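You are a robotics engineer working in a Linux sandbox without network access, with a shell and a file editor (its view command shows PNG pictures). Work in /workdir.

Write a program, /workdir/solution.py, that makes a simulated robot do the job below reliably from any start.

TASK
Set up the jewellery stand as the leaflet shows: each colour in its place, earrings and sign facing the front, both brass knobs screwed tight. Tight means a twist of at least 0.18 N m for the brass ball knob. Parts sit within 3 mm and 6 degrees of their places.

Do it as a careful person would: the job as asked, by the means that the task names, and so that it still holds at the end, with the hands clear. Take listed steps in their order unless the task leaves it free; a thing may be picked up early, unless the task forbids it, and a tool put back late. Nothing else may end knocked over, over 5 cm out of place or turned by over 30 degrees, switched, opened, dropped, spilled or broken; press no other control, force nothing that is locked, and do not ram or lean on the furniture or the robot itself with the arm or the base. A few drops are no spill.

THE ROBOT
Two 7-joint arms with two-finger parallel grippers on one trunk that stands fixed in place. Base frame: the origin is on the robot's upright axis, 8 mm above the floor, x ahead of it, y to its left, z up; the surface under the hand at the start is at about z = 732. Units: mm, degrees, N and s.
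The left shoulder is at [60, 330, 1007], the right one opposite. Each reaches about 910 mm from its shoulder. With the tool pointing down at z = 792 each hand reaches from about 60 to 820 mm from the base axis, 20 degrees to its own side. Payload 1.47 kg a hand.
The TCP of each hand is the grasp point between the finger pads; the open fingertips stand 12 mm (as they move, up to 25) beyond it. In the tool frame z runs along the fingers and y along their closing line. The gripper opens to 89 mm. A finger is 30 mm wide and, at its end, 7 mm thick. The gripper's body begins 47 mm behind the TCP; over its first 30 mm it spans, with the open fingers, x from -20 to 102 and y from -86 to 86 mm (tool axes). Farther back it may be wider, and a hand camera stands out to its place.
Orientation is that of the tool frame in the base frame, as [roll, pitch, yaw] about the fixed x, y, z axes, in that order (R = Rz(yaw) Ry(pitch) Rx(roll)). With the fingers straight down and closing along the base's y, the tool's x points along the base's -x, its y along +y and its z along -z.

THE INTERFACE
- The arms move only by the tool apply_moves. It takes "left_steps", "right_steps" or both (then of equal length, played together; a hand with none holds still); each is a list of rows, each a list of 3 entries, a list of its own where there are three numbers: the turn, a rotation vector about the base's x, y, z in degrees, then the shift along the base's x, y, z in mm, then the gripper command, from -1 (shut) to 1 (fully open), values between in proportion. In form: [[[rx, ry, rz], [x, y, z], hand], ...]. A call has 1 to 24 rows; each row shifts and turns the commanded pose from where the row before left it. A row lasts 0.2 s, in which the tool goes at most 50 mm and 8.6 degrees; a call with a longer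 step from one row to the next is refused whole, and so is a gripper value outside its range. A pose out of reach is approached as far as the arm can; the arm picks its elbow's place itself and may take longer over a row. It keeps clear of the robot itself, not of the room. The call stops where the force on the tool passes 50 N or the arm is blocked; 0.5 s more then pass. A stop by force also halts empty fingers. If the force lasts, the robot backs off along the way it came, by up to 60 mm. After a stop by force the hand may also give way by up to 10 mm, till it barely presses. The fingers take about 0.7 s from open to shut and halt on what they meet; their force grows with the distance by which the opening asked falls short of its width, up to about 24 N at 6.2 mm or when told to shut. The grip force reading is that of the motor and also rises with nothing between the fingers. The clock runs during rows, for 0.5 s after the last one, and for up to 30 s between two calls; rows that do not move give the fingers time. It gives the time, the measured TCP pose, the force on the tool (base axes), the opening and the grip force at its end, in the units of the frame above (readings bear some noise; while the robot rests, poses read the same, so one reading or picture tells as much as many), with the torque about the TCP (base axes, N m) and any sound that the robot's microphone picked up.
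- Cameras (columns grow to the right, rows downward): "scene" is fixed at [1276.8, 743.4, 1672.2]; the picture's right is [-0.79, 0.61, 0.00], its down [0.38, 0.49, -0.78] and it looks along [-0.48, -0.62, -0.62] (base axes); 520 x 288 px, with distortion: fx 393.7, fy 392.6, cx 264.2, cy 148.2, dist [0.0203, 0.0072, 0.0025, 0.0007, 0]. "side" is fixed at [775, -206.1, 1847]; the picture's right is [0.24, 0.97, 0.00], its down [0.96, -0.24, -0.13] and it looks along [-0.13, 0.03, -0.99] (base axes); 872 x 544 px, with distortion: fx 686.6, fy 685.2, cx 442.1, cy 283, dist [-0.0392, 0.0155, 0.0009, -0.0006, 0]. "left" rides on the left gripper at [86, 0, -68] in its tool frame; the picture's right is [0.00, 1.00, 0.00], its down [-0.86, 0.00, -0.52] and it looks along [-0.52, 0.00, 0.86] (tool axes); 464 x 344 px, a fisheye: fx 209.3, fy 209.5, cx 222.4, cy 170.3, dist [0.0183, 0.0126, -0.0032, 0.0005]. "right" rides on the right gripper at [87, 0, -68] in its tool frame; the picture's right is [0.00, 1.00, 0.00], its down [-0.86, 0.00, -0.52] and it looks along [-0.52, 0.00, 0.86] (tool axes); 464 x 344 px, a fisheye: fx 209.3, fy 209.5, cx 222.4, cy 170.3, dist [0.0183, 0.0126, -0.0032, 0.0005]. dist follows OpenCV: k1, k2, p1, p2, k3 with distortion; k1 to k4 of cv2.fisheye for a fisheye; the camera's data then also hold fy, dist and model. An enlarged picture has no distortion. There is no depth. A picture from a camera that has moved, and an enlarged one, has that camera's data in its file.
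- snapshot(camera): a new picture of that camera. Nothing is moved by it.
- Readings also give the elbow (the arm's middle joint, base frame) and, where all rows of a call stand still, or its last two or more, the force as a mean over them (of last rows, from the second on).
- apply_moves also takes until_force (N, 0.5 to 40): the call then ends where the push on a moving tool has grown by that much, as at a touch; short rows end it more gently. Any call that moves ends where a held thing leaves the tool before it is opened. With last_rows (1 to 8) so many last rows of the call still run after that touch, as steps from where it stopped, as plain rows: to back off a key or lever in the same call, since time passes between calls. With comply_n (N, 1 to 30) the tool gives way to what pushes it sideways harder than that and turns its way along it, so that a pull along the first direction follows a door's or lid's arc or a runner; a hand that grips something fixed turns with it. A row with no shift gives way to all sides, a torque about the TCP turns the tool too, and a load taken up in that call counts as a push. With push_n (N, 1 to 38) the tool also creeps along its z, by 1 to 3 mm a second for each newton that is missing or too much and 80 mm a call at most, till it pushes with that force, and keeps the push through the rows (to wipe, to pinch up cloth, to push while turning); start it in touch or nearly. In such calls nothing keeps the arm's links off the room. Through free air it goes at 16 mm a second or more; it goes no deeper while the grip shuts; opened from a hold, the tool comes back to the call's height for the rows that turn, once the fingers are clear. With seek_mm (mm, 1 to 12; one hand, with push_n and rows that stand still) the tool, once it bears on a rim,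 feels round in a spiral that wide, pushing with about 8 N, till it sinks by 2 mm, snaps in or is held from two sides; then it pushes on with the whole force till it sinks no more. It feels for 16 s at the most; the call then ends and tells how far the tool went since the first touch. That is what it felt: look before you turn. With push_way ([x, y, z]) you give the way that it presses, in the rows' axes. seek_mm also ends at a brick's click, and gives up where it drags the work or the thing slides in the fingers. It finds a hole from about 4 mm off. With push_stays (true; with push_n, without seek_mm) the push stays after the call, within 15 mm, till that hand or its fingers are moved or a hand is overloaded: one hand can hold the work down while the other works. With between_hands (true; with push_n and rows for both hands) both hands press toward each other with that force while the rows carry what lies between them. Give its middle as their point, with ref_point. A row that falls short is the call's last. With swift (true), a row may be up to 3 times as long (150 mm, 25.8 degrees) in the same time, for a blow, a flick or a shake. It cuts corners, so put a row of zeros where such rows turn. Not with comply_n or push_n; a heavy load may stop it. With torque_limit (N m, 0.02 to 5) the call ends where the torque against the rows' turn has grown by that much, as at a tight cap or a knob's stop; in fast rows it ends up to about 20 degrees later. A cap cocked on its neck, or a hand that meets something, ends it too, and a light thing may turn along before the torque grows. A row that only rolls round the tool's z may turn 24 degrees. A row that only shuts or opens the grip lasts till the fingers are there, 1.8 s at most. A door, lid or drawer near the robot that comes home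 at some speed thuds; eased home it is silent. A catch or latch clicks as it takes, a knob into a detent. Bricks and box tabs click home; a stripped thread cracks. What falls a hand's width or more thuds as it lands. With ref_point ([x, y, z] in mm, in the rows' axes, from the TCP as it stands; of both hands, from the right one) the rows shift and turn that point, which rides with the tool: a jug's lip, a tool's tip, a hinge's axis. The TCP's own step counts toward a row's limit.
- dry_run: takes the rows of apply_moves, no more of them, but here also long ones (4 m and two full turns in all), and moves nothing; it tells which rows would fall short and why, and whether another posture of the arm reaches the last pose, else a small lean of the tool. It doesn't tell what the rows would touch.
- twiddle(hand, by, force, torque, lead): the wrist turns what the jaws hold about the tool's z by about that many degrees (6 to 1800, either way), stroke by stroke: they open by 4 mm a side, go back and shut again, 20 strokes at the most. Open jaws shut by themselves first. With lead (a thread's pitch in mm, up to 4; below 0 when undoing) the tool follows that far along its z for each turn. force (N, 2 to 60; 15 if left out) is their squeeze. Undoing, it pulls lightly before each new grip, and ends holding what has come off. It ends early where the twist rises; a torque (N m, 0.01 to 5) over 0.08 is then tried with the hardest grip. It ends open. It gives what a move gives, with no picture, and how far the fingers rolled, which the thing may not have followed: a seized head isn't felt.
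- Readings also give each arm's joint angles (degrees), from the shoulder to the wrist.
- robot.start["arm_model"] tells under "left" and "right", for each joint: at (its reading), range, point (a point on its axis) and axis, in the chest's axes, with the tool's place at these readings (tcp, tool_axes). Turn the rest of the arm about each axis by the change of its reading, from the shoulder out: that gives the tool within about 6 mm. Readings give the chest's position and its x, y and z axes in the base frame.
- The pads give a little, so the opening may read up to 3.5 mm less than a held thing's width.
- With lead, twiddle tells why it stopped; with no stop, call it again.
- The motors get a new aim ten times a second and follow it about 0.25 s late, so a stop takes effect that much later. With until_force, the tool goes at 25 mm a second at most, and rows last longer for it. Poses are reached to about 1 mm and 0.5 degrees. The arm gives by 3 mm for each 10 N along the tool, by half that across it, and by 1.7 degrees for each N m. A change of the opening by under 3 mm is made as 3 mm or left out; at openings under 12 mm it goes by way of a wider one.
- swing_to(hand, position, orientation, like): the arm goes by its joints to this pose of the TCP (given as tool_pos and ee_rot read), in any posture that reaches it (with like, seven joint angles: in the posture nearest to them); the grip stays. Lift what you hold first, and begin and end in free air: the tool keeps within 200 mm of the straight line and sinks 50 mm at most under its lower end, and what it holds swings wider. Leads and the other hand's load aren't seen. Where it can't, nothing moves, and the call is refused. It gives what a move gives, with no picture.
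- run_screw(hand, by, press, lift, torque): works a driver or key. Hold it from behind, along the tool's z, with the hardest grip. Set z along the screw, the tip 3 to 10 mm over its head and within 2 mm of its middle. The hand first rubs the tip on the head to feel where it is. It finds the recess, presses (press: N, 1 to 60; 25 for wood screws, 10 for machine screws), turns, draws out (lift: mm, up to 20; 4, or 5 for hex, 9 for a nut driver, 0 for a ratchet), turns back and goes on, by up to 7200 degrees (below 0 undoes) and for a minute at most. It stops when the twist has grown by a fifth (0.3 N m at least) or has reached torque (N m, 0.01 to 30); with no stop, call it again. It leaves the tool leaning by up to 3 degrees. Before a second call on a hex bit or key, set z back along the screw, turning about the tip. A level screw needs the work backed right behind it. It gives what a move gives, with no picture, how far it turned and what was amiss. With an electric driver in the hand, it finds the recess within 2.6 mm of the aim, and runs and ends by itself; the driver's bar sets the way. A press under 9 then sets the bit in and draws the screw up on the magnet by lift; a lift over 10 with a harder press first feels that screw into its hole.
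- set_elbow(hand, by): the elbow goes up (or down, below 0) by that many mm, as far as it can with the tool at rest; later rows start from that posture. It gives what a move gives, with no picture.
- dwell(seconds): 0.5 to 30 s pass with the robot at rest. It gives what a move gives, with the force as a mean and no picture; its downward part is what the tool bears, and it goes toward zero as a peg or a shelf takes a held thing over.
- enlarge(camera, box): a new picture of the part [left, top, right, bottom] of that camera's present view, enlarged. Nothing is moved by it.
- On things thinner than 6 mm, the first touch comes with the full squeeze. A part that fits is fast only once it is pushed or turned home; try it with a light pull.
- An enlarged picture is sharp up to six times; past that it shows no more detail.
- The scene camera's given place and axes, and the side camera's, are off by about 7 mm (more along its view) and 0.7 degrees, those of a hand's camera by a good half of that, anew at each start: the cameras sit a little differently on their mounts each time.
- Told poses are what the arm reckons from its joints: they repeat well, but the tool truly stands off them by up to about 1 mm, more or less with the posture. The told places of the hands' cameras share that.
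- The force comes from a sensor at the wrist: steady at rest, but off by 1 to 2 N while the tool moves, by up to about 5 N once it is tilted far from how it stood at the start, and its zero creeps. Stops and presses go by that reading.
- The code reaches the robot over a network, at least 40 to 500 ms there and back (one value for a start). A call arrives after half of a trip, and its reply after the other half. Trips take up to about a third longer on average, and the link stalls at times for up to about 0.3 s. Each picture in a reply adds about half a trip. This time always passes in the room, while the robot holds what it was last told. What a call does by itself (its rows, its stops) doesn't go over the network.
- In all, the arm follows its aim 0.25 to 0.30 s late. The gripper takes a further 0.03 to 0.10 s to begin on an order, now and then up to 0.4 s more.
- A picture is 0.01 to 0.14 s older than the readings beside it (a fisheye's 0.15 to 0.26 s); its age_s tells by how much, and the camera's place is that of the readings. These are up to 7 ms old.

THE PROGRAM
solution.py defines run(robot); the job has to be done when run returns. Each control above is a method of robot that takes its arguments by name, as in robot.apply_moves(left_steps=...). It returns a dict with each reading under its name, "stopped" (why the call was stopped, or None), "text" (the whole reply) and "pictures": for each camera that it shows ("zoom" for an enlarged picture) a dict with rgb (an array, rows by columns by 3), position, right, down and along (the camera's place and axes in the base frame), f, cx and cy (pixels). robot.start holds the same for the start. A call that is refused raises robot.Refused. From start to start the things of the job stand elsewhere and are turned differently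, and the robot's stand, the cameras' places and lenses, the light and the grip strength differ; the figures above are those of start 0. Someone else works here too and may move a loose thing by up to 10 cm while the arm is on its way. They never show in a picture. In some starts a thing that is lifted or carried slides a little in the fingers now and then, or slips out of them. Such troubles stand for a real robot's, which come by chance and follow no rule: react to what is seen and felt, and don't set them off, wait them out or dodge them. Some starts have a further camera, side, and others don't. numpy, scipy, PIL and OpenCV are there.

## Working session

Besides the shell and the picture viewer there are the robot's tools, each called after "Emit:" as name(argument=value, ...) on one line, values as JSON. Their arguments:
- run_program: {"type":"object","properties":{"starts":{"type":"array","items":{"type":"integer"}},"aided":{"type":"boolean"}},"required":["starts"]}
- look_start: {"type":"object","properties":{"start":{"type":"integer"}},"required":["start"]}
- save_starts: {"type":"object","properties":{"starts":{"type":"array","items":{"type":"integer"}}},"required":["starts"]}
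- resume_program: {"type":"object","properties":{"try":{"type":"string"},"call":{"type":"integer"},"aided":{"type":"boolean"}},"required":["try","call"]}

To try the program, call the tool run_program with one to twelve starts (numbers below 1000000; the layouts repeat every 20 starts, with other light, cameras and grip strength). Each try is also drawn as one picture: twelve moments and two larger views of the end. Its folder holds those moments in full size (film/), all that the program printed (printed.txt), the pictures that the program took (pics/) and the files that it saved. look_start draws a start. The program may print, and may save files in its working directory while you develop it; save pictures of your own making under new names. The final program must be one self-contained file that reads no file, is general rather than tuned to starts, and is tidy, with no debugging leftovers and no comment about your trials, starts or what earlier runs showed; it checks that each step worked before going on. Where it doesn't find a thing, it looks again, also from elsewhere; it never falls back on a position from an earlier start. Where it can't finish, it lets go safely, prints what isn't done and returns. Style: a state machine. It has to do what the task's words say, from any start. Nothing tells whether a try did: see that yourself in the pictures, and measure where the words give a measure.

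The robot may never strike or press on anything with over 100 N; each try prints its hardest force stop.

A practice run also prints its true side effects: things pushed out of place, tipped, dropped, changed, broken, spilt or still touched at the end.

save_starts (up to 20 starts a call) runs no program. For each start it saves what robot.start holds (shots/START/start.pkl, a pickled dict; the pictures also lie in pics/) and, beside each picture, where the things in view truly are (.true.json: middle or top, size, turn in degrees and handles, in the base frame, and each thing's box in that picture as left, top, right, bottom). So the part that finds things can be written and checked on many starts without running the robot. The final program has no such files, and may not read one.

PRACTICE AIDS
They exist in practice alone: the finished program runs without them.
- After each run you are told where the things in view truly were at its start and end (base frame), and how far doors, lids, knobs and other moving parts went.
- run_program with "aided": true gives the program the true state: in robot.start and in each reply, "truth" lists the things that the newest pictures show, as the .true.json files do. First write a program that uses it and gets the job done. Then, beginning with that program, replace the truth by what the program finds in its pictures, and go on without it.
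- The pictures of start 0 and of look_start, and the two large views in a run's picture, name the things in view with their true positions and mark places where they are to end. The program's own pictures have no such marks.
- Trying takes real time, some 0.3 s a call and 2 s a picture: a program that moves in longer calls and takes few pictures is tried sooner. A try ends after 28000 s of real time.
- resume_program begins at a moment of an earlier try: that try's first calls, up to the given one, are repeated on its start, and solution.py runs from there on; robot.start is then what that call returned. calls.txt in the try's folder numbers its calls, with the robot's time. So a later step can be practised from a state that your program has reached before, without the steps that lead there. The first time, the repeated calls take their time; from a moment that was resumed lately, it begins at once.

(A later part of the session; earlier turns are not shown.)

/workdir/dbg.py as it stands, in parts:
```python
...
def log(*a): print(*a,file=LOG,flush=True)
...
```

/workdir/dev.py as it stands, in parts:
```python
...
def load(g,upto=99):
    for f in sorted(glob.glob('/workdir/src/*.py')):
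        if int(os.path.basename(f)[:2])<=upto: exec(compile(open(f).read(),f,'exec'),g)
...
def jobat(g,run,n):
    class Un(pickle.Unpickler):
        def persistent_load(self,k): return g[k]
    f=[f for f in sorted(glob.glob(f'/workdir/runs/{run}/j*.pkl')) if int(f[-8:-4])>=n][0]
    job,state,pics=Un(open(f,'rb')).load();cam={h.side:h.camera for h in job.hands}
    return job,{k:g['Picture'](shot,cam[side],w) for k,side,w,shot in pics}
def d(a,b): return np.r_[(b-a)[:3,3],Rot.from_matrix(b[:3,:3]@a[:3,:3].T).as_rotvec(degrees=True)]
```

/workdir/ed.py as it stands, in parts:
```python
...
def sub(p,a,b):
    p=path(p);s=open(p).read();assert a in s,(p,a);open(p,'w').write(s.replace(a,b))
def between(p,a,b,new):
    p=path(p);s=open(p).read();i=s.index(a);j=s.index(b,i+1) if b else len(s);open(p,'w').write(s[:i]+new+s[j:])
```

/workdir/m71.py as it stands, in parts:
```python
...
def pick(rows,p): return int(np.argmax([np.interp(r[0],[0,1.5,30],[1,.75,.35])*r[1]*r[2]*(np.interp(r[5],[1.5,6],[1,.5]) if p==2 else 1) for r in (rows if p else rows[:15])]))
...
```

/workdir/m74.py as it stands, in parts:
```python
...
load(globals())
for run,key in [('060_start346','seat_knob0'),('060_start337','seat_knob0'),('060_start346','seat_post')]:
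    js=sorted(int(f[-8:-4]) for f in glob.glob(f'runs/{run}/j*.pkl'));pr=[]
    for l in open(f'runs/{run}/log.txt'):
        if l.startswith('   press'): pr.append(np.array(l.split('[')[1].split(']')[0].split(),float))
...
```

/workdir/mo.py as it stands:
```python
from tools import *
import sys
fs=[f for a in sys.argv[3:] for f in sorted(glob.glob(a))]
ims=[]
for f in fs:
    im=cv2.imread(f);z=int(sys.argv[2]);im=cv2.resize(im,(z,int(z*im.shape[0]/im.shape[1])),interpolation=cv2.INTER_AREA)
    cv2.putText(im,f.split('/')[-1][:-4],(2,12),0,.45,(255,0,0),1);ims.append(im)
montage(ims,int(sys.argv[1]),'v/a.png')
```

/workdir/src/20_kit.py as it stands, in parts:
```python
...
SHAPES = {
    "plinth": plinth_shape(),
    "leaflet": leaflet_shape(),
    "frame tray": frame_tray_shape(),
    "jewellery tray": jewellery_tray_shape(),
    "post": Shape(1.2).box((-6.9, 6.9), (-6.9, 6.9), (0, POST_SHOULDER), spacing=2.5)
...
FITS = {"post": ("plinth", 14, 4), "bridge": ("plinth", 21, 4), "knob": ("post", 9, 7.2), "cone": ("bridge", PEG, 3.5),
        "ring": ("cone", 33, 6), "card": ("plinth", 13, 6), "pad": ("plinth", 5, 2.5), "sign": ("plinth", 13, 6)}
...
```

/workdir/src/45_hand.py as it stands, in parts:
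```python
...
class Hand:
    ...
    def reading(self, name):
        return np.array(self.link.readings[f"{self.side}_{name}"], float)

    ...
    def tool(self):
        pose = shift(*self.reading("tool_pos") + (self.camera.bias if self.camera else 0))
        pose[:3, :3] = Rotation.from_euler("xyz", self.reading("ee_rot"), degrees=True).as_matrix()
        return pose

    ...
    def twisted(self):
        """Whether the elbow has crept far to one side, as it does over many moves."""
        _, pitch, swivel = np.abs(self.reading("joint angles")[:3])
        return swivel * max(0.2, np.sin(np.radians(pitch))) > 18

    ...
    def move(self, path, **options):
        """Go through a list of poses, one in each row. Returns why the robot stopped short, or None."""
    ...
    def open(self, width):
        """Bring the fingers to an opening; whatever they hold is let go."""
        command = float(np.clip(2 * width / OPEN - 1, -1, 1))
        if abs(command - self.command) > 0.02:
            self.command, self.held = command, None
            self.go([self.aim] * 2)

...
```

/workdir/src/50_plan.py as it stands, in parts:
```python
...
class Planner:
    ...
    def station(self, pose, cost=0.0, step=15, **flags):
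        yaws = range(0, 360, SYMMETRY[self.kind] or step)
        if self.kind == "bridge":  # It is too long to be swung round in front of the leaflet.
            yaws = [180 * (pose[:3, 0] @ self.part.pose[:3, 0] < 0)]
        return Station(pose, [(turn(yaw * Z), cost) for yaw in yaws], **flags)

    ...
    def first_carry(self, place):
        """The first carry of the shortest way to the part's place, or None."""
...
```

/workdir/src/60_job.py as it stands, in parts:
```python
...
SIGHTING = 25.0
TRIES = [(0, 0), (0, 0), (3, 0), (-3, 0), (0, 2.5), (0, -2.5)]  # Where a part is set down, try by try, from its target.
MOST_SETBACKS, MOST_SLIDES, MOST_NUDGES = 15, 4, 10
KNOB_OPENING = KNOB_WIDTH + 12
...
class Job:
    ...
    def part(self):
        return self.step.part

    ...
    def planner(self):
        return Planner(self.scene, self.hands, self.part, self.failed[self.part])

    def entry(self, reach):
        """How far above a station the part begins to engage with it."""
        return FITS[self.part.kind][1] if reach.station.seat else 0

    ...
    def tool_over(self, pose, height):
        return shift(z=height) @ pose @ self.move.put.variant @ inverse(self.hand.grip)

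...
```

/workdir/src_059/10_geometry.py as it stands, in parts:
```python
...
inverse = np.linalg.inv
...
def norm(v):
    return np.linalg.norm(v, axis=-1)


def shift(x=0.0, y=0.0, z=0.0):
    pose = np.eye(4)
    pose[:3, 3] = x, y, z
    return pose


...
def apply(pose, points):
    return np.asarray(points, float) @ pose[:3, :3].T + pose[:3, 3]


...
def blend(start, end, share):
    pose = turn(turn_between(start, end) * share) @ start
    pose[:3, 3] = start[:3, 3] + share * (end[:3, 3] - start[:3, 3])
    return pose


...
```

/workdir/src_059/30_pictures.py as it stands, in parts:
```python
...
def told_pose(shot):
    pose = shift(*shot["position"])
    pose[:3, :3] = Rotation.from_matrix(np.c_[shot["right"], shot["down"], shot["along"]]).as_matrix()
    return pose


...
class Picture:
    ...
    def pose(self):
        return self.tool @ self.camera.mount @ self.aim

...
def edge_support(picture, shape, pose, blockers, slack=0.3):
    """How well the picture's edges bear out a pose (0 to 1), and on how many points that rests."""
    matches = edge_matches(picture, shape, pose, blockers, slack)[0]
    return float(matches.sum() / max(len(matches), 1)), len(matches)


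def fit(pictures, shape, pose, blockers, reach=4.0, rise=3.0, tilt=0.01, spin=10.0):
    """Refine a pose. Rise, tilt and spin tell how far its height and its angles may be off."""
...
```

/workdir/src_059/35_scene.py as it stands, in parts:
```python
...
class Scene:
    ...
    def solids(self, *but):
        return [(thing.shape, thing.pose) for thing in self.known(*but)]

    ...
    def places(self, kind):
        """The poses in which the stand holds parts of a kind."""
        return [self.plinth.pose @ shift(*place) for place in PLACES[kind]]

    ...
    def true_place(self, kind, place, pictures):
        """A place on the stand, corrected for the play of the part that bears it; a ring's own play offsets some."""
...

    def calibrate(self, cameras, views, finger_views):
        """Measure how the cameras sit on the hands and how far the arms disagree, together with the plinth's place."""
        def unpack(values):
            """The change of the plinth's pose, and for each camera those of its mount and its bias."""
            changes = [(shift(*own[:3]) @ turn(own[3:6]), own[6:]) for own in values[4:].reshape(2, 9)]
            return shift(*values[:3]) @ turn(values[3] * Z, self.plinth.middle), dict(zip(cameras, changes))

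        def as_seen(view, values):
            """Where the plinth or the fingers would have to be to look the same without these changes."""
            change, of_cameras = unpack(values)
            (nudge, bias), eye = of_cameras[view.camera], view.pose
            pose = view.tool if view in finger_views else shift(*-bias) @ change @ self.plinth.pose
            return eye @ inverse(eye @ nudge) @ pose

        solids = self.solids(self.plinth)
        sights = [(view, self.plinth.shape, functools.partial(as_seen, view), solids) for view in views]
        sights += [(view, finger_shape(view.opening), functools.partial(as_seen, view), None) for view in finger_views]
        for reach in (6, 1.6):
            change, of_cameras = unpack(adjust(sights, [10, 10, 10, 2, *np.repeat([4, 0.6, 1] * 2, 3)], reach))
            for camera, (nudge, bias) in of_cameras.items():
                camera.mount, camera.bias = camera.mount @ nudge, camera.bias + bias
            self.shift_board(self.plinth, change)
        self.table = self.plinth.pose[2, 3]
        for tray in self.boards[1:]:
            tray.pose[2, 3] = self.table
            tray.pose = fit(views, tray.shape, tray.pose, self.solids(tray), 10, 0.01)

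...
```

```bash
cd /workdir && sed -n 80,100p src/20_kit.py; sed -n '/def places/,/^    def /p;/def settle/,/^    def /p' src/35_scene.py; cat > m75.py <<'EOF'
from dev import *
load(globals())
np.set_printoptions(precision=1)
for run in sys.argv[1:]:
    js=sorted(int(f[-8:-4]) for f in glob.glob(f'runs/{run}/j*.pkl'));pr=[]
    for l in open(f'runs/{run}/log.txt'):
        if l.startswith('   press'): pr.append(np.array(l.split('[')[1].split(']')[0].split(),float))
        elif 'seat_knob' in l:
            n=int(l.split()[0]);m=max(j for j in js if j<n);job,pics=jobat(globals(),run,m);h=job.hand;sc=job.scene;pics=list(pics.values())
            place=job.move.put.station.pose;loc=lambda p:apply(inverse(place),p[:3,3])[:2]
            j2,_=jobat(globals(),run,n);end=loc(j2.hand.held.pose) if 'RELEASE' in l else ''
            br=sc.places('bridge')[0];sol=sc.solids(*(p for p in sc.parts if p.kind=='bridge'))
            b=fit(pics,SHAPES['bridge'],br,sol,3,0.01,spin=1)
            bp=b@inverse(br)@place
            drawn=min(sc.places('post'),key=lambda p:norm((p-place)[:3,3]));sol2=sc.solids(*(p for p in sc.parts if p.kind=='post'))
            g=shift(*(bp-place)[:3,3])@drawn
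            p=fit(pics,SHAPES['post'],g,sol2,1.6,0.01,spin=0.5)@inverse(drawn)@place
            print(run[-6:],n,l.split()[1][-1],l.split()[2][:5],'camz %.2f'%h.tool[2,0],'tg',loc(job.target),'bridge',loc(bp),'%.2f'%edge_support(pics[0],SHAPES['bridge'],b,sol)[0],'then post',loc(p),'p1 %.1f'%pr[0][2],'end',end);pr=[]
        elif not l.startswith(' '): pr=[]
EOF
for r in $(ls -d runs/05[078]_* runs/060_* | xargs -n1 basename); do echo $r; done | xargs -P4 -n1 ./r.sh m75.py 2>&1 | sort -s -k1,1
```

```text
def leaflet_shape():
    """The leaning sheet, with its origin in the middle of its lower edge, and the prop behind it."""
    rounding = 2 * unit([way for way in itertools.product((-1, 0, 1), repeat=3) if any(way)])
    sheet = np.vstack([rounding + [-2, y, z] for y in (-208, 208) for z in (2, 298)])
    shape = Shape(8.0).piece(apply(turn(-30 * Y), sheet))
    shape.loop(apply(turn(-30 * Y), [[0, -210, 3], [0, 210, 3], [0, 210, 300], [0, -210, 300]]))
    return shape.piece([[x, y, z] for x, z in ((-6, 0), (-200, 0), (-200, 5), (-135, 215)) for y in (-205, 205)])


def bridge_shape():
    shape = Shape(1.2).box((-21, 21), (-140, 140), (0, BRIDGE_THICKNESS), spacing=3.0)
    for radius, ys in ((3.85, POST_YS), (4.2, CONE_YS)):
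        for y in ys:
            shape.rim(radius, BRIDGE_THICKNESS, y=y)
    return shape


def knob_shape():
    shape = Shape(1.5).lathe((12.65, 0.4), (12.65, 11), (12, 12), rims=(0, 1, 2)).lathe((9, 12), (5, 14), rims=(0,))
    return shape.lathe((5, 14), (5, 17), rims=()).lathe((5, 17), (8, 20), (8, 24), (4.5, 27.2), (1, 29.5), rims=(1, 2))
    def places(self, kind):
        """The poses in which the stand holds parts of a kind."""
        return [self.plinth.pose @ shift(*place) for place in PLACES[kind]]

    def is_built_in(self, part):
    def settle(self):
        """Put the plinth back on the table: the height at which a camera has seen it holds for that view alone."""
        self.shift_board(self.plinth, shift(z=self.table - self.plinth.pose[2, 3]))

    def true_place(self, kind, place, pictures):
art306 284 1 RELEA camz 0.30 tg [1.1 0.1] bridge [ 0.6 -0. ] 0.68 then post [1.1 0.1] p1 -4.6 end [1.6 0.4]
art306 355 0 RELEA camz 0.29 tg [ 0.7 -0.5] bridge [-0.1  0. ] 0.90 then post [ 0.7 -0.5] p1 -4.8 end [ 0.7 -1.3]
art308 248 1 RELEA camz 0.60 tg [0. 0.] bridge [0.2 1. ] 0.90 then post [0.2 1. ] p1 -5.5 end [0.7 0.4]
art308 314 0 RELEA camz 0.12 tg [-0.8 -0.7] bridge [-0.8  0.7] 0.87 then post [-0.8 -0.7] p1 -5.5 end [ 0.6 -0.3]
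art311 136 0 CARRY camz 0.30 tg [-1.6 -0.5] bridge [-0.2  0.9] 0.85 then post [1.  1.8] p1 -1.6 end 
art311 141 0 RELEA camz 0.29 tg [-0.4  0.6] bridge [-0.2  1. ] 0.81 then post [0.8 1.8] p1 -6.1 end [-1.   0.4]
art311 330 1 RELEA camz 0.00 tg [0.8 0.4] bridge [-0.1  1.1] 0.90 then post [0.8 0.4] p1 -5.8 end [-0.6 -0.4]
art312 350 1 RELEA camz 0.60 tg [ 0. -0.] bridge [0.  0.4] 0.97 then post [0.  0.4] p1 -5.5 end [0.8 0.2]
art312 441 0 RELEA camz 0.00 tg [-1.1 -0.7] bridge [0.6 0.1] 0.82 then post [-1.1 -0.7] p1 -5.2 end [-0.9 -0.4]
art313 224 1 RELEA camz 0.45 tg [0. 0.] bridge [0.6 0. ] 0.74 then post [0.6 0. ] p1 -6.4 end [0.9 0.6]
art313 329 0 RELEA camz 0.12 tg [-0.7 -0.7] bridge [-0.8 -0.4] 0.80 then post [-0.7 -0.7] p1 -5.3 end [0.3 0.6]
art314 283 1 RELEA camz 0.45 tg [0. 0.] bridge [ 0.6 -0.1] 0.76 then post [ 0.6 -0.1] p1 -5.7 end [ 0.6 -0.6]
art314 360 0 RELEA camz 0.12 tg [-0.5 -0.1] bridge [0.3 0.4] 0.90 then post [-0.4 -0.1] p1 -5.4 end [ 0. -0.]
art326 251 1 RELEA camz 0.29 tg [-1.   0.4] bridge [ 0.8 -0.1] 0.75 then post [-0.3 -0.2] p1 -5.6 end [0.3 0.4]
art326 370 0 CARRY camz 0.29 tg [-1.  -1.1] bridge [-1.3  0.3] 0.88 then post [-1.3  0.3] p1 -3.2 end 
art326 375 0 RELEA camz 0.29 tg [-0. -0.] bridge [-0.5  0.3] 0.87 then post [-0.5  0.3] p1 -6.4 end [ 0.3 -0.4]
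art327 159 1 RELEA camz 0.12 tg [ 0.2 -0.1] bridge [-0.1 -0.4] 0.86 then post [ 0.2 -0.1] p1 -6.5 end [1.  0.7]
art327 272 0 RELEA camz 0.01 tg [-0.9 -0.7] bridge [-1.7 -1.4] 0.83 then post [-0.9 -0.7] p1 -5.4 end [-0.2  0.3]
art329 124 1 RELEA camz -0.00 tg [-0.1 -1.7] bridge [ 0.2 -1.2] 0.85 then post [-0.1 -1.7] p1 -6.0 end [ 1.2 -1. ]
art329 212 0 RELEA camz 0.00 tg [-1.2  0. ] bridge [-1.5  1.2] 0.84 then post [-1.2  0. ] p1 -6.2 end [-0.4 -0.1]
art330 129 1 RELEA camz 0.01 tg [-0.1 -0.9] bridge [ 0.1 -0.4] 0.72 then post [-0.1 -0.9] p1 -5.8 end [ 0.2 -0.1]
art330 236 0 RELEA camz 0.00 tg [-0.8 -0.3] bridge [0.6 0.4] 0.86 then post [-0.8 -0.3] p1 -5.7 end [ 0.4 -0.2]
art331 138 0 CARRY camz 0.30 tg [-2.3 -1. ] bridge [0.2 1.2] 0.81 then post [-1.1  0.1] p1 -1.1 end 
art331 147 0 CARRY camz 0.29 tg [-2.4 -1.3] bridge [0.1 1.2] 0.84 then post [1.  2.1] p1 -2.1 end 
art331 156 0 CARRY camz 0.29 tg [-2.6 -1.1] bridge [0.1 1.2] 0.85 then post [0.9 2.1] p1 -2.2 end 
art331 161 0 RELEA camz 0.30 tg [-0.2  1.1] bridge [0.2 1.2] 0.83 then post [-0.   1.3] p1 -5.9 end [-1.1  0.4]
art331 431 1 RELEA camz -0.00 tg [0.7 0.5] bridge [1.4 0.1] 0.91 then post [0.7 0.5] p1 -5.6 end [-0.9  0.1]
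art332 238 1 CARRY camz 0.12 tg [ 0.5 -0.3] bridge [0.6 0.1] 0.81 then post [ 1.1 -0.4] p1 -1.6 end 
art332 243 1 RELEA camz 0.13 tg [-0.1  0. ] bridge [0.7 0.1] 0.81 then post [-0.1  0. ] p1 -6.3 end [1.  0.1]
art332 330 0 RELEA camz -0.00 tg [-0.8 -0.8] bridge [-0.4  0.1] 0.84 then post [-0.8 -0.8] p1 -5.3 end [ 0.4 -0.6]
art337 243 1 RELEA camz 0.12 tg [-0.  -0.5] bridge [ 0.9 -0.8] 0.73 then post [ 0.  -0.4] p1 -5.1 end [ 1. -0.]
art337 312 0 CARRY camz 0.00 tg [ 0.4 -0.4] bridge [-0.1  0.3] 0.79 then post [ 0.4 -0.4] p1 -5.3 end 
art337 321 0 CARRY camz -0.00 tg [-1.1  0.3] bridge [0.8 0.3] 0.82 then post [-1.1  0.3] p1 -4.6 end 
art337 330 0 CARRY camz 0.00 tg [-1.3  0.7] bridge [0.6 0.3] 0.81 then post [-1.3  0.7] p1 -4.7 end 
art337 339 0 SETBA camz -0.01 tg [-0.8 -0.2] bridge [1.  0.3] 0.82 then post [-0.8 -0.2] p1 -4.9 end 
art337 362 0 RELEA camz -0.29 tg [ 0.3 -0.2] bridge [1.6 0.3] 0.75 then post [ 0.3 -0.2] p1 -5.0 end [ 0.9 -0.2]
art346 724 1 CARRY camz 0.29 tg [1.1 1.4] bridge [0.1 0.7] 0.62 then post [0.9 1.2] p1 -2.6 end 
art346 729 1 RELEA camz 0.29 tg [0.8 0.3] bridge [0.3 0.8] 0.63 then post [0.8 0.2] p1 -6.0 end [1.5 0.3]
art346 810 0 CARRY camz 0.29 tg [-0.5 -1.5] bridge [-0.9  1. ] 0.89 then post [-0.9  1. ] p1 -1.8 end 
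art346 819 0 CARRY camz 0.29 tg [ 1.2 -0.1] bridge [0.  0.9] 0.89 then post [-0.8 -0.7] p1 -1.9 end 
art346 828 0 CARRY camz 0.29 tg [ 1.3 -0.7] bridge [0.4 1. ] 0.88 then post [ 1.2 -0.6] p1 -1.9 end 
art346 837 0 SETBA camz 0.29 tg [0.6 0.7] bridge [0.7 1. ] 0.84 then post [0.6 0.7] p1 -1.5 end 
art346 866 0 CARRY camz 0.46 tg [-0. -0.] bridge [0.4 1.1] 0.78 then post [0.4 1.1] p1 -1.6 end 
art346 875 0 CARRY camz 0.46 tg [-0.  0.] bridge [0.6 1.1] 0.55 then post [0.6 1.1] p1 -1.0 end 
art346 884 0 CARRY camz 0.45 tg [0. 0.] bridge [1. 1.] 0.83 then post [1. 1.] p1 -2.0 end 
art346 893 0 SETBA camz 0.45 tg [0. 0.] bridge [0.6 1.1] 0.79 then post [0.6 1.1] p1 -0.9 end 
art346 920 0 RELEA camz -0.46 tg [1.7 0.4] bridge [1.3 0.6] 0.84 then post [1.5 0.4] p1 -1.8 end [ 1.7 -0.8]
tart92 220 1 RELEA camz 0.12 tg [0.2 0.4] bridge [-0.8  0.4] 0.79 then post [-1.7  0.8] p1 -3.8 end [ 1.2 -0.2]
tart92 342 0 CARRY camz 0.01 tg [-1.2 -0.1] bridge [-0.9  0.9] 0.77 then post [-1.1 -0.1] p1 -3.5 end 
tart92 351 0 CARRY camz -0.00 tg [-1.  -0.3] bridge [0.7 0.7] 0.78 then post [-1.  -0.3] p1 -4.7 end 
tart92 360 0 CARRY camz -0.00 tg [-0.8 -0.1] bridge [0.9 0.7] 0.75 then post [-0.8 -0.1] p1 -4.8 end 
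tart92 365 0 RELEA camz 0.00 tg [-1.4  0.3] bridge [0.4 0.6] 0.71 then post [-1.4  0.4] p1 -5.6 end [-0.3  0.4]
tart93 237 1 RELEA camz 0.45 tg [0. 0.] bridge [0.3 0.3] 0.64 then post [0.3 0.3] p1 -6.7 end [1.1 0.8]
tart93 305 0 RELEA camz 0.12 tg [-0.3  0. ] bridge [-0.3  0.5] 0.84 then post [-0.2  0.1] p1 -5.5 end [0.9 0.8]
tart95 206 1 CARRY camz 0.29 tg [ 1.4 -0.2] bridge [ 0.8 -1. ] 0.71 then post [-0.3 -1.2] p1 -2.2 end 
tart95 211 1 RELEA camz 0.30 tg [-0.3 -0.8] bridge [ 1.1 -0.4] 0.69 then post [-0.3 -0.8] p1 -7.0 end [ 0.4 -0.2]
tart95 320 0 RELEA camz -0.00 tg [-0.9  0. ] bridge [-1.8  1.3] 0.88 then post [-0.9  0. ] p1 -5.5 end [0.7 0.3]
tart97 237 1 RELEA camz 0.29 tg [ 0.2 -0.4] bridge [0.  0.1] 0.71 then post [ 0.2 -0.4] p1 -6.3 end [ 1.3 -0. ]
tart97 348 0 RELEA camz 0.00 tg [-1.  -0.2] bridge [-1.4 -0.1] 0.91 then post [-1.  -0.2] p1 -4.8 end [0.4 0.1]
tart98 125 1 RELEA camz -0.00 tg [ 0.  -0.8] bridge [ 1.  -0.2] 0.66 then post [ 0.  -0.8] p1 -6.7 end [ 0.4 -0. ]
tart98 196 0 RELEA camz 0.01 tg [-1.2  0.1] bridge [-1.4  0.5] 0.80 then post [-1.2  0.1] p1 -4.6 end [-0.6  0.4]
tart99 200 1 CARRY camz 0.12 tg [1.2 0.1] bridge [ 0.1 -0.8] 0.70 then post [-0.2 -0.9] p1 -2.1 end 
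tart99 209 1 CARRY camz 0.12 tg [ 1.  -0.2] bridge [ 0.1 -0.9] 0.70 then post [ 1.  -0.2] p1 -1.6 end 
tart99 214 1 RELEA camz 0.14 tg [-0.2 -0.7] bridge [-0.  -0.7] 0.69 then post [-0.2 -0.7] p1 -7.0 end [ 0.7 -0.5]
tart99 327 0 RELEA camz -0.00 tg [-1.2 -0.1] bridge [-0.9 -1. ] 0.82 then post [-1.2 -0.1] p1 -5.6 end [ 0.4 -0.1]
```

```bash
cd /workdir && cat > /tmp/e.py <<'EOF'
from ed import *
between(35,'    def true_place(','    def calibrate(','''    def true_place(self, kind, place, pictures):
        """A place on the stand, corrected for the play of the parts that bear it. A thin bearer is half believed."""
        def moved_with(bearer, guess):
            drawn = min(self.places(bearer), key=lambda pose: norm((pose - place)[:3, 3]))
            solids = self.solids(*(part for part in self.parts if part.kind == bearer))
            found = fit(pictures, SHAPES[bearer], shift(*(guess - place)[:3, 3]) @ drawn, solids, 1.6, 0.01, spin=0.5)
            return found @ inverse(drawn) @ place

        guess = moved_with("bridge", place) if kind in ("knob", "cone") else place
        return blend(moved_with(FITS[kind][0], guess), guess, 0.4) if kind in ("knob", "ring") else guess

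''')
sub(60,'''TRIES = [(0, 0), (0, 0), (3, 0), (-3, 0), (0, 2.5), (0, -2.5)]  # Where a part is set down, try by try, from its target.
''','''# How far from its target a part is aimed, try by try: along the camera's view, and across it.
TRIES = [(0, 0), (0, 0), (1.8, 0), (-1.8, 0), (0, 1.8), (0, -1.8), (3.6, 0), (-3.6, 0)]
''')
EOF
PYTHONPATH=. python3 /tmp/e.py; sed -n '/def true_place/,/def calibrate/p' src/35_scene.py; cat m48.py; grep -h "plan_post" runs/05[078]*/log.txt runs/060*/log.txt | head -50
```

```text
    def true_place(self, kind, place, pictures):
        """A place on the stand, corrected for the play of the parts that bear it. A thin bearer is half believed."""
        def moved_with(bearer, guess):
            drawn = min(self.places(bearer), key=lambda pose: norm((pose - place)[:3, 3]))
            solids = self.solids(*(part for part in self.parts if part.kind == bearer))
            found = fit(pictures, SHAPES[bearer], shift(*(guess - place)[:3, 3]) @ drawn, solids, 1.6, 0.01, spin=0.5)
            return found @ inverse(drawn) @ place

        guess = moved_with("bridge", place) if kind in ("knob", "cone") else place
        return blend(moved_with(FITS[kind][0], guess), guess, 0.4) if kind in ("knob", "ring") else guess

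    def calibrate(self, cameras, views, finger_views):
from dev import *
load(globals())
for run,n in [a.split('@') for a in sys.argv[1:]]:
    job,pics=jobat(globals(),run,int(n));job.failed.clear();t0=time.time();P=job.planner();m=P.first_carry(job.place(job.step)) or P.drag(job.place(job.step))
    print(run,n,job.part,m and (m.hand.side,round(m.cost,1),m.manner,m.put.station.pose[:3,3],tilt_of(m.put.station.pose@m.put.variant)),'%.0fs'%(time.time()-t0))
85 plan_post1 right cost 8.0 GRASP goal lean 47/47 tilt 0 30 30 0s
111 plan_post0 right cost 0.3 GRASP goal lean 7/7 tilt 0 30 30 0s
56 plan_post1 right cost 0.3 GRASP [647.3  27.1 750.7] lean 7/7 tilt 0 30 30 0s
75 plan_post1 left cost 0.2 GRASP goal lean 0/0 tilt 0 30 30 0s
100 plan_post0 right cost 0.3 GRASP goal lean 7/7 tilt 0 30 30 0s
55 plan_post1 right cost 1.0 GRASP goal lean 17/17 tilt 0 30 30 0s
76 plan_post0 right cost 0.2 GRASP goal lean 0/0 tilt 0 30 30 0s
55 plan_post1 right cost 0.9 GRASP goal lean 17/17 tilt 0 30 30 0s
79 plan_post0 right cost 0.3 GRASP goal lean 0/0 tilt 0 30 30 0s
52 plan_post1 right cost 0.2 GRASP goal lean 0/0 tilt 0 30 30 0s
73 plan_post0 right cost 0.2 GRASP goal lean 0/0 tilt 0 30 30 0s
52 plan_post1 right cost 0.4 GRASP goal lean 7/7 tilt 0 30 30 0s
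73 plan_post0 right cost 0.2 GRASP goal lean 0/0 tilt 0 30 30 0s
86 plan_post1 right cost 1.4 GRASP goal lean 17/17 tilt 0 30 30 0s
107 plan_post0 right cost 0.2 GRASP goal lean 0/0 tilt 0 30 30 0s
80 plan_post1 right cost 0.3 GRASP [672.9   5.8 754.5] lean 7/7 tilt 0 30 30 0s
99 plan_post1 left cost 0.4 GRASP goal lean 7/7 tilt 0 30 30 0s
124 plan_post0 right cost 0.3 GRASP goal lean 7/7 tilt 0 30 30 0s
56 plan_post0 right cost 2.1 GRASP goal lean 17/17 tilt 0 30 30 0s
80 plan_post1 right cost 0.2 GRASP goal lean 0/0 tilt 0 30 30 0s
85 plan_post1 right cost 8.0 GRASP goal lean 47/47 tilt 0 30 30 0s
175 plan_post1 right cost 13.2 GRASP [665.9 -17.  740. ] lean 55/53 tilt 0 30 30 0s
202 plan_post1 right cost 8.4 GRASP goal lean 43/43 tilt 0 30 30 0s
227 plan_post0 right cost 0.3 GRASP goal lean 0/0 tilt 0 30 30 0s
56 plan_post1 right cost 0.3 GRASP [647.7  27.9 745.6] lean 7/7 tilt 0 30 30 0s
75 plan_post1 left cost 0.2 GRASP goal lean 0/0 tilt 0 30 30 0s
100 plan_post0 right cost 0.3 GRASP goal lean 7/7 tilt 0 30 30 0s
57 plan_post1 right cost 0.9 GRASP [661.1  59.3 755.4] lean 17/17 tilt 0 30 30 0s
76 plan_post1 left cost 0.2 GRASP goal lean 0/0 tilt 0 30 30 0s
101 plan_post0 right cost 0.7 GRASP goal lean 7/7 tilt 0 30 30 0s
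84 plan_post1 right cost 1.5 GRASP goal lean 17/17 tilt 0 30 30 0s
105 plan_post0 right cost 0.2 GRASP goal lean 0/0 tilt 0 30 30 0s
55 plan_post1 right cost 1.1 GRASP goal lean 7/7 tilt 0 30 30 0s
76 plan_post0 right cost 0.2 GRASP goal lean 0/0 tilt 0 30 30 0s
91 plan_post0 right cost 2.8 GRASP goal lean 17/17 tilt 0 30 30 1s
52 plan_post1 right cost 0.2 GRASP goal lean 0/0 tilt 0 30 30 0s
72 plan_post0 right cost 0.2 GRASP goal lean 0/0 tilt 0 30 30 0s
56 plan_post1 right cost 0.3 GRASP goal lean 0/0 tilt 0 30 30 0s
77 plan_post0 right cost 0.2 GRASP goal lean 0/0 tilt 0 30 30 0s
55 plan_post0 right cost 2.1 GRASP goal lean 17/17 tilt 0 30 30 0s
79 plan_post1 right cost 0.2 GRASP goal lean 0/0 tilt 0 30 30 0s
85 plan_post1 right cost 0.3 GRASP [665.1 -16.  741.9] lean 0/0 tilt 0 30 30 0s
104 plan_post1 left cost 0.3 GRASP goal lean 7/7 tilt 0 30 30 0s
129 plan_post0 right cost 0.3 GRASP goal lean 0/0 tilt 0 30 30 0s
55 plan_post1 right cost 0.9 GRASP goal lean 17/17 tilt 0 30 30 0s
76 plan_post0 right cost 0.3 GRASP goal lean 0/0 tilt 0 30 30 0s
78 plan_post1 right cost 1.4 GRASP goal lean 17/17 tilt 0 30 30 0s
102 plan_post1 right cost 8.1 GRASP goal lean 43/47 tilt 0 30 30 0s
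166 plan_post1 right cost 10.1 GRASP goal lean 42/47 tilt 0 30 30 1s
221 plan_post1 right cost 7.7 GRASP [697.9 -99.5 750.1] lean 38/53 tilt 0 30 30 2s
```

```bash
cd /workdir && sed -i 's/A thin bearer is half believed\./A thin one is not fully believed./' src/35_scene.py && grep -h "_post" runs/060_start346/log.txt | cut -c1-140; cat > m76.py <<'EOF'
from dev import *
load(globals())
for run,n in [a.split('@') for a in sys.argv[1:]]:
    job,pics=jobat(globals(),run,int(n));job.failed.clear();t0=time.time();P=job.planner();m=P.first_carry(job.place(job.step))
    print(run,n,job.part,m and (m.hand.side,round(m.cost,1),m.put.station.goal,m.put.station.pose[:3,3],'camz pick %.2f put %.2f'%((job.part.pose@m.pick.variant@m.grasp.pose)[2,0],(m.put.station.pose@m.put.variant@m.grasp.pose)[2,0])),'%.0fs'%(time.time()-t0))
EOF
./r.sh m76.py $(grep "plan_post" runs/060_start346/log.txt | awk '{print "060_start346@"$1}') 057_start311@175 057_start311@202
```

```text
48 survey_post0 740.624371113621 [743.1  30.7 752.6] [-3.9  1.6  5.4  0.  -0.3 -0.6 -0.   0.   0.1] [-4.2  0.8  4.6 -0.   0.2 -0.7  0.1 -0. 
78 locate_post1 gold post [ 734.6 -466.3  797.9] tilt 0 [-0.3 -0.2  0. ] 2s
78 plan_post1 right cost 1.4 GRASP goal lean 17/17 tilt 0 30 30 0s
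85 grasp_post1 14.1 23.6 [-0.1  0.4  0.3] 0s
86 carry_post1 SETBACK the gold post has slipped out of the fingers
86 recover_post1 0s
102 locate_post1 gold post [679.5  61.6 771.7] tilt 90 [ 12.4 -26.1   7.2] 8s
102 plan_post1 right cost 8.1 GRASP goal lean 43/47 tilt 0 30 30 0s
113 grasp_post1 14.1 22.9 [1.5 0.5 2.7] 0s
125 seat_post1 CARRY [-2.1  2.5 42.7  0.3  0.5  0.2] [1.6 0.6 2.7] 0s
135 seat_post1 CARRY [-0.1 -0.7 40.2  0.1 -0.2  0. ] [1.4 0.6 2.7] 0s
144 seat_post1 CARRY [ 0.2 -0.2 40.6  0.4  0.1  0.1] [1.3 0.5 2.8] 0s
154 seat_post1 SETBACK the gold post does not go into its place
154 recover_post1 0s
159 set_down_post1 0s
166 locate_post1 gold post [680.   55.5 770. ] tilt 89 [-0.4 -1.6 -3.4] 4s
166 plan_post1 right cost 10.1 GRASP goal lean 42/47 tilt 0 30 30 1s
173 grasp_post1 14.1 22.9 [1.2 0.5 2. ] 0s
177 align_post1 1s
180 align_post1 1s
190 seat_post1 CARRY [ 0.4 -0.1 38.8 -0.   0.1 -0.3] [1.  0.2 2.5] 0s
200 seat_post1 SETBACK the gold post does not go into its place
200 recover_post1 0s
205 set_down_post1 0s
221 locate_post1 gold post [680.4  54.9 772.2] tilt 91 [ 0.3 -0.8  4.3] 4s
221 plan_post1 right cost 7.7 GRASP [697.9 -99.5 750.1] lean 38/53 tilt 0 30 30 2s
229 grasp_post1 14.1 22.3 [0.4 0.3 2.2] 0s
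233 align_post1 1s
243 seat_post1 CARRY [-0.5  1.2 37.1 -0.   0.  -0.2] [1.4 0.7 3.6] 0s
253 seat_post1 CARRY [ 0.5  0.6 38.6 -0.1  0.1  0.2] [1.3 0.3 3.5] 0s
263 seat_post1 SETBACK the gold post does not go into its place
263 recover_post1 0s
269 set_down_post1 0s
271 locate_post1 gold post [680.6  54.7 771.9] tilt 91 [0. 0. 0.] 0s
323 survey_post1 740.7636929468323 [743.3  30.6 752.8] [-3.9  1.6  5.1 -0.  -0.2 -0.6 -0.4  0.2 -0.7] [-4.3  0.8  4.9 -0.   0.2 -0.7  0.4 -0
330 locate_post1 gold post [ 727.1 -406.7  798.1] tilt 0 [0.5 0.2 0. ] 2s
330 plan_post1 SETBACK the gold post is taking many moves
330 recover_post1 0s
334 locate_post1 gold post [ 726.4 -406.5  798.1] tilt 0 [-0.6  0.2  0. ] 1s
334 plan_post1 right cost 5.4 GRASP goal lean 17/17 tilt 0 30 30 2s
341 grasp_post1 14.1 23.5 [-0.9  0.3  0.4] 0s
346 seat_post1 RELEASE [ 0.2 -0.1  1.2 -0.  -0.1 -0.1] [-2.2 -0.9  5.1] 0s
349 verify_post1 True [ 0.1 -0.1  0. ] [ 0.  0. -0.] lean 0.1 [('pink', 1), ('blue', 1), ('yell', 1)] 0s
427 locate_post0 gold post [680.4  54.6 772.9] tilt 89 [-159.   724.8   17.3] 123s
427 plan_post0 right cost 6.5 GRASP goal lean 42/47 tilt 0 30 30 0s
434 grasp_post0 14.1 23.3 [ 0.3 -0.6  2.7] 0s
438 align_post0 1s
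447 seat_post0 CARRY [-0.2 -0.  40.4 -0.3  0.3 -0. ] [ 0.2 -0.7  2.5] 0s
457 seat_post0 CARRY [-0.6  0.8 38.6  0.8  0.  -0. ] [ 0.3 -0.5  2.3] 0s
467 seat_post0 SETBACK the gold post does not go into its place
467 recover_post0 0s
472 set_down_post0 0s
488 locate_post0 gold post [680.4  55.5 772.1] tilt 91 [-0.8  0.6  1.4] 5s
488 plan_post0 right cost 10.2 GRASP goal lean 38/53 tilt 0 30 30 2s
496 grasp_post0 14.1 22.7 [ 0.  -0.7  1.9] 0s
500 align_post0 1s
510 seat_post0 CARRY [-0.   1.4 38.7  0.1 -0.  -0.1] [ 0.9 -0.4  3.5] 0s
520 seat_post0 CARRY [-0.   0.6 40.5  0.3 -0.   0.1] [ 1.  -0.3  3.7] 0s
530 seat_post0 SETBACK the gold post does not go into its place
530 recover_post0 0s
536 set_down_post0 0s
543 locate_post0 gold post [681.2  55.3 772. ] tilt 90 [ 0.3 -0.1 -0.4] 4s
543 plan_post0 right cost 12.4 GRASP goal lean 43/47 tilt 0 30 30 2s
551 grasp_post0 14.1 22.4 [ 0.7 -0.3  3. ] 0s
562 seat_post0 CARRY [-0.2  0.6 37.1 -0.  -0.2 -0.2] [ 0.8 -0.5  3.3] 0s
570 seat_post0 RELEASE [ 0.5  0.4  2.5  0.  -0.  -0.2] [ 0.8 -0.6  3.1] 0s
573 verify_post0 True [-0.1  0.4 -0.2] [-0.1 -0.4 90.9] lean -0.2 [('pink', 1), ('blue', 1), ('yell', 1)] 0s
060_start346 78 gold post ('right', np.float64(1.4), True, array([658.13, 140.36, 750.13]), 'camz pick 0.29 put 0.29') 0s
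060_start346 102 gold post ('right', np.float64(8.1), True, array([658.13, 140.36, 750.13]), 'camz pick -0.68 put 0.73') 0s
060_start346 166 gold post ('right', np.float64(7.9), True, array([658.58, 141.01, 750.14]), 'camz pick -0.67 put 0.73') 0s
060_start346 221 gold post ('right', np.float64(8.6), True, array([658.25, 141.25, 750.14]), 'camz pick -0.69 put 0.73') 0s
060_start346 330 gold post ('right', np.float64(1.4), True, array([658.4 , 140.32, 750.27]), 'camz pick 0.29 put 0.29') 0s
060_start346 334 gold post ('right', np.float64(1.4), True, array([658.4 , 140.32, 750.27]), 'camz pick 0.29 put 0.29') 0s
060_start346 427 gold post ('right', np.float64(6.7), True, array([ 698.81, -100.3 ,  750.26]), 'camz pick -0.67 put 0.73') 0s
060_start346 488 gold post ('right', np.float64(8.5), True, array([698.4 , -99.81, 750.25]), 'camz pick -0.69 put 0.73') 0s
060_start346 543 gold post ('right', np.float64(8.4), True, array([698.51, -99.93, 750.22]), 'camz pick -0.68 put 0.73') 0s
057_start311 175 gold knob ('right', np.float64(1.6), True, array([739.41, -17.31, 846.84]), 'camz pick 0.29 put 0.29') 0s
057_start311 202 gold knob ('right', np.float64(1.6), True, array([739.41, -17.31, 846.84]), 'camz pick 0.29 put 0.29') 0s
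```

```bash
cd /workdir && sed -n '/^113 grasp/,/^154 seat/p' runs/060_start346/log.txt | cut -c1-170; python3 mo.py 2 700 $(ls runs/060_start346/o011[6-9]*align* runs/060_start346/o012[6-9]*align*); grep -h "fit anchor plinth" runs/05[078]*/log.txt | wc -l
```

```text
113 grasp_post1 14.1 22.9 [1.5 0.5 2.7] 0s
   regrip False [ 0.2 -0.4  0.2 -0.1  0.3 -0. ] sup 0.72
   press [ 0.1 -0.1  0. ] [1.3 0.6 6.2]
   press [-0.1  0.1  0. ] [1.6 0.9 4.5]
   press [ 0.5 -0.2 -3. ] [1.8 0.6 5. ]
125 seat_post1 CARRY [-2.1  2.5 42.7  0.3  0.5  0.2] [1.6 0.6 2.7] 0s
   regrip False [-0.7  0.9 -0.1 -0.5 -0.5  0.1] sup 0.81
   press [ 0.1 -0.1 -3. ] [1.2 0.4 6.1]
   press [0. 0. 0.] [1.2 0.5 6.1]
   press [-0.4 -0.3 -3. ] [1.8 0.  4.3]
135 seat_post1 CARRY [-0.1 -0.7 40.2  0.1 -0.2  0. ] [1.4 0.6 2.7] 0s
   regrip False [ 0.1 -0.5  0.1  0.5 -0.  -0.6] sup 0.82
   press [ 0.1 -0.2 -4.4] [1.  0.4 6.3]
   press [ 0.6 -0.1 -3.4] [1.1 0.5 6.2]
144 seat_post1 CARRY [ 0.2 -0.2 40.6  0.4  0.1  0.1] [1.3 0.5 2.8] 0s
   regrip False [ 0.2  0.2  0.2 -0.2 -0.1  0.3] sup 0.83
   press [ 0.4  0.  -3.1] [0.9 0.4 6.2]
   press [-0.1  0.   0. ] [1.4 1.1 4.7]
   press [ 0.1 -0.4 -2.8] [1.2 0.2 6.1]
154 seat_post1 SETBACK the gold post does not go into its place
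0
```

View /workdir/v/a.png

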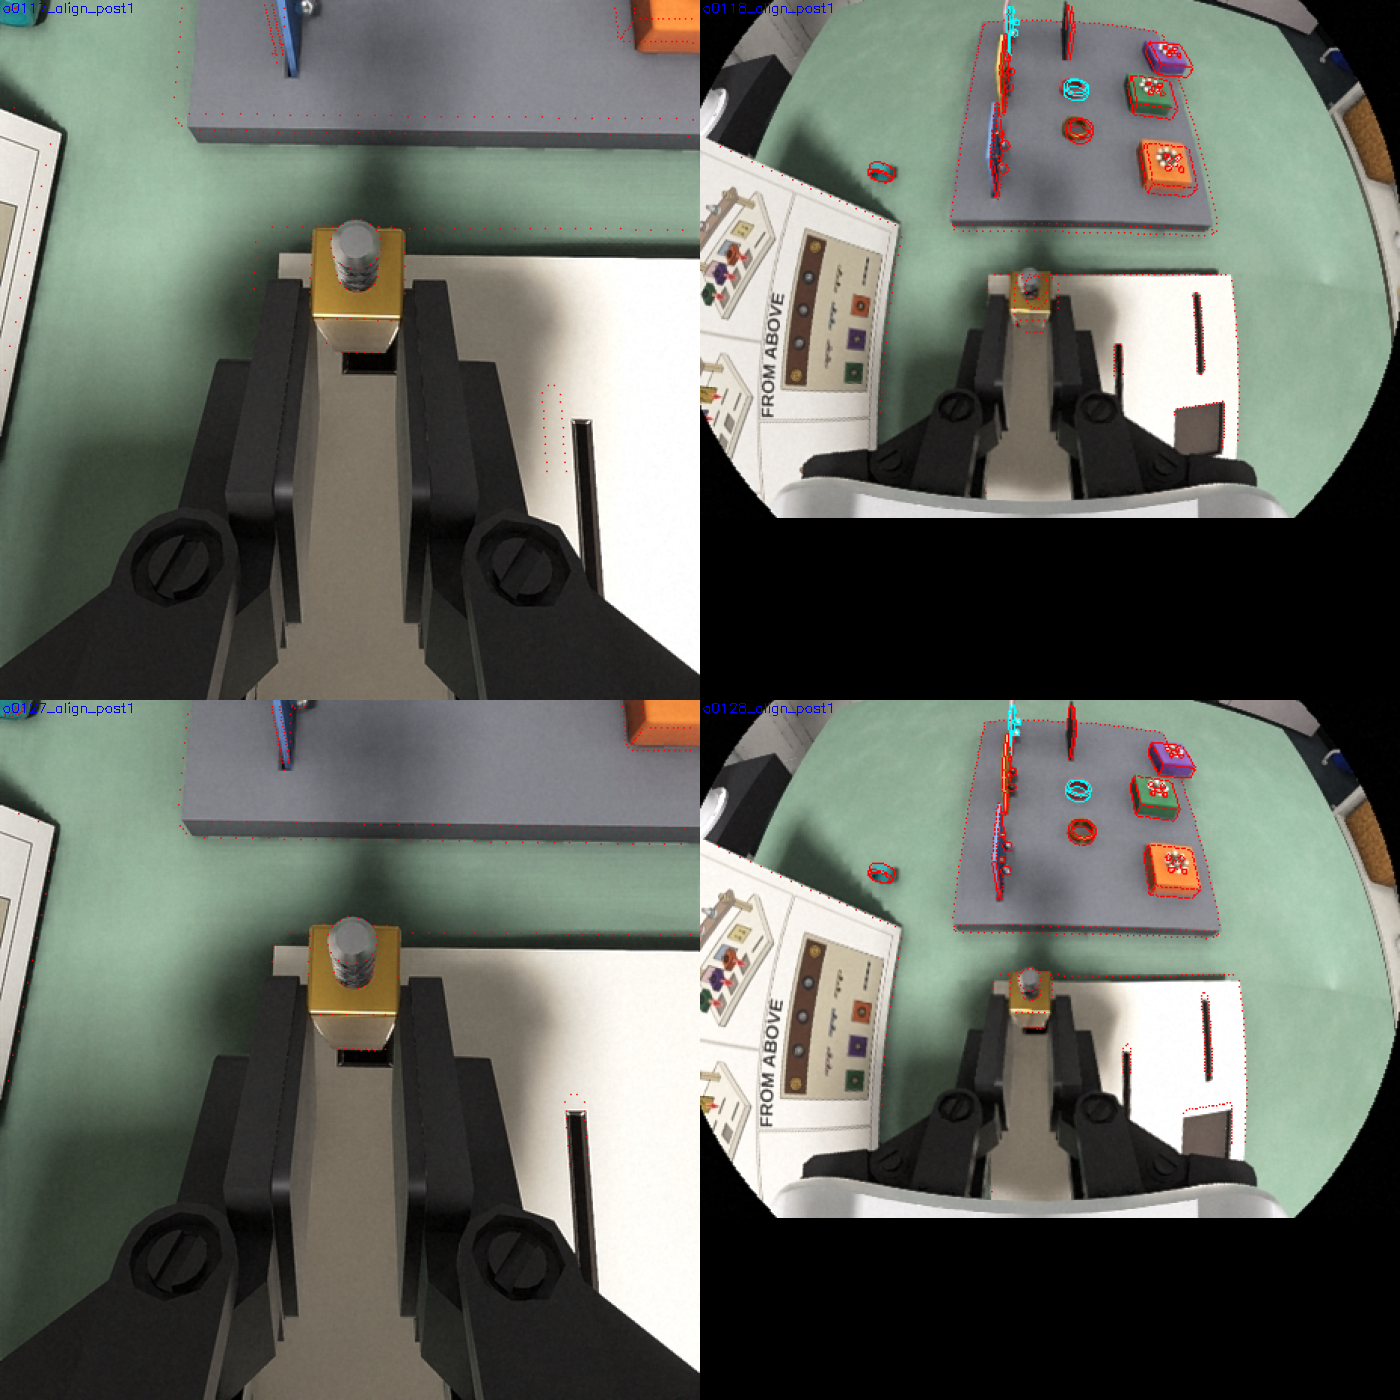

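```bash
cd /workdir && cat > m77.py <<'EOF'
from dev import *
load(globals())
run='060_start346'
job,_=jobat(globals(),run,114);h=job.hand;t0=h.tool
goal=shift(z=job.entry(job.move.put)+SIGHTING)@job.tool_over(job.move.put.station.pose,0)
print('end of move vs goal',d(goal,t0),h.reading('joint angles'),h.link.readings['time'])
job,pics=jobat(globals(),run,118);h=job.hand
print(d(t0,h.tool),h.reading('joint angles'),h.link.readings['time'])
for k,p in pics.items(): print(k,p.shot['position'],p.shot['along'],p.shot.get('age_s'))
job,pics=jobat(globals(),run,128);sc=job.scene;b=sc.plinth;sol=sc.solids(b);P=list(pics.values())
for dy in (0,-2,-4,-5):
  for reach in(1.6,6):
    p=fit(P,b.shape,shift(y=dy)@b.pose,sol,reach,1,spin=2);print(dy,reach,d(b.pose,p),[round(edge_support(q,b.shape,p,sol)[0],2) for q in P])
EOF
./r.sh m77.py; sed -n 112,120p runs/060_start346/calls.txt | cut -c1-200; sed -n '/^def adjust/,/^def fit/p' src/30_pictures.py
```

```text
end of move vs goal [ 2.1  -1.71  2.78 -0.33 -0.11 -0.26] [ 16.5  56.5  16.2  60.   38.1  57.3 -94.5] 311.1
[0. 0. 0. 0. 0. 0.] [ 16.5  56.5  16.2  60.   38.1  57.3 -94.5] 311.1
117 [662.9 121.4 986.3] [-0.04  0.27 -0.96] 0.212
118 [660.8 123.2 984.6] [-0.05  0.27 -0.96] 0.198
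0 1.6 [ 0.06  0.03 -0.08  0.   -0.    0.02] [0.57, 0.66]
0 6 [ 0.06  0.04 -0.08  0.   -0.    0.02] [0.57, 0.66]
-2 1.6 [ 0.03  0.01 -0.06  0.   -0.    0.  ] [0.58, 0.66]
-2 6 [ 0.43 -4.99  0.38  0.    0.   -0.12] [0.86, 0.9]
-4 1.6 [ 0.43 -4.99  0.38  0.    0.   -0.12] [0.86, 0.9]
-4 6 [ 0.43 -4.99  0.38  0.    0.   -0.12] [0.86, 0.9]
-5 1.6 [ 0.43 -4.99  0.39  0.    0.   -0.12] [0.86, 0.9]
-5 6 [ 0.43 -4.99  0.38  0.    0.   -0.12] [0.86, 0.9]
112 299.4 s apply_moves
113 301.2 s apply_moves
114 307.2 s apply_moves
115 309.6 s apply_moves
116 311.1 s set_elbow
117 311.1 s enlarge
118 311.3 s snapshot
119 313.7 s apply_moves
120 317.1 s apply_moves
def adjust(sights, spreads, reach):
    """Find the parameters that lay shapes on the edges in pictures.

    Each sight is (picture, shape, pose as a function of the parameters, blockers). The parameters
    start at zero and are believed to lie within their spreads; edges are sought within reach mm.
    """
    spreads = np.asarray(spreads, float)
    values = np.zeros(len(spreads))
    nudges = 0.01 * np.eye(len(spreads))
    for width in [w for w in (16, 10, 6, 4, 2.5, 1.6, 1.0, 0.6) if w <= reach] + [0.4]:
        matches = []
        for picture, shape, pose_of, blockers in sights:
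            pose = pose_of(values)
            points, pixels, normals = picture.outline(shape, pose, blockers)
            if len(points):
                span = max(1.5, width * picture.scale(apply(pose, points.mean(0))))
                offsets, clear = picture.edges_near(pixels, normals, min(span, 60))
                matches.append((picture, pose_of, points, pixels, normals, span, offsets, clear))
        for narrowing in (0.6, 0.45, 0.35):
            matrix, vector = np.diag(spreads ** -2), -values * spreads ** -2
            for picture, pose_of, points, pixels, normals, span, offsets, clear in matches:
                to_camera = inverse(picture.pose)
                poses = np.array([to_camera @ pose_of(v) for v in (values, *(values + nudges))])
                seen = picture.lens(points @ poses[:, :3, :3].transpose(0, 2, 1) + poses[:, None, :3, 3])
                moved = ((seen - pixels) * normals).sum(2)
                gaps = offsets - moved[0][:, None]
                trust = clear * np.exp(-0.5 * (gaps / (narrowing * span)) ** 2)
                best = np.arange(len(points)), trust.argmax(1)
                slopes = (moved[1:] - moved[0]) / 0.01
                weighted = slopes * trust[best] / max(1.0, 0.5 * span) ** 2
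                matrix += weighted @ slopes.T
                vector += weighted @ gaps[best]
            values += np.linalg.solve(matrix, vector)
    return values


def edge_matches(picture, shape, pose, blockers, slack=0.3):
    """How well the picture bears out each visible edge point of a shape (0 to 1), and the edge's normal there."""
    points, pixels, normals = picture.outline(shape, pose, blockers)
    if not len(points):
        return np.zeros(0), normals
    span = max(0.8, slack * picture.scale(apply(pose, points.mean(0))))
    offsets, clear = picture.edges_near(pixels, normals, 2.5 * span)
    return (np.minimum(1.4 * clear, 1) * np.exp(-0.5 * (offsets / span) ** 2)).max(1), normals


def edge_support(picture, shape, pose, blockers, slack=0.3):
    """How well the picture's edges bear out a pose (0 to 1), and on how many points that rests."""
    matches = edge_matches(picture, shape, pose, blockers, slack)[0]
    return float(matches.sum() / max(len(matches), 1)), len(matches)


def fit(pictures, shape, pose, blockers, reach=4.0, rise=3.0, tilt=0.01, spin=10.0):
```

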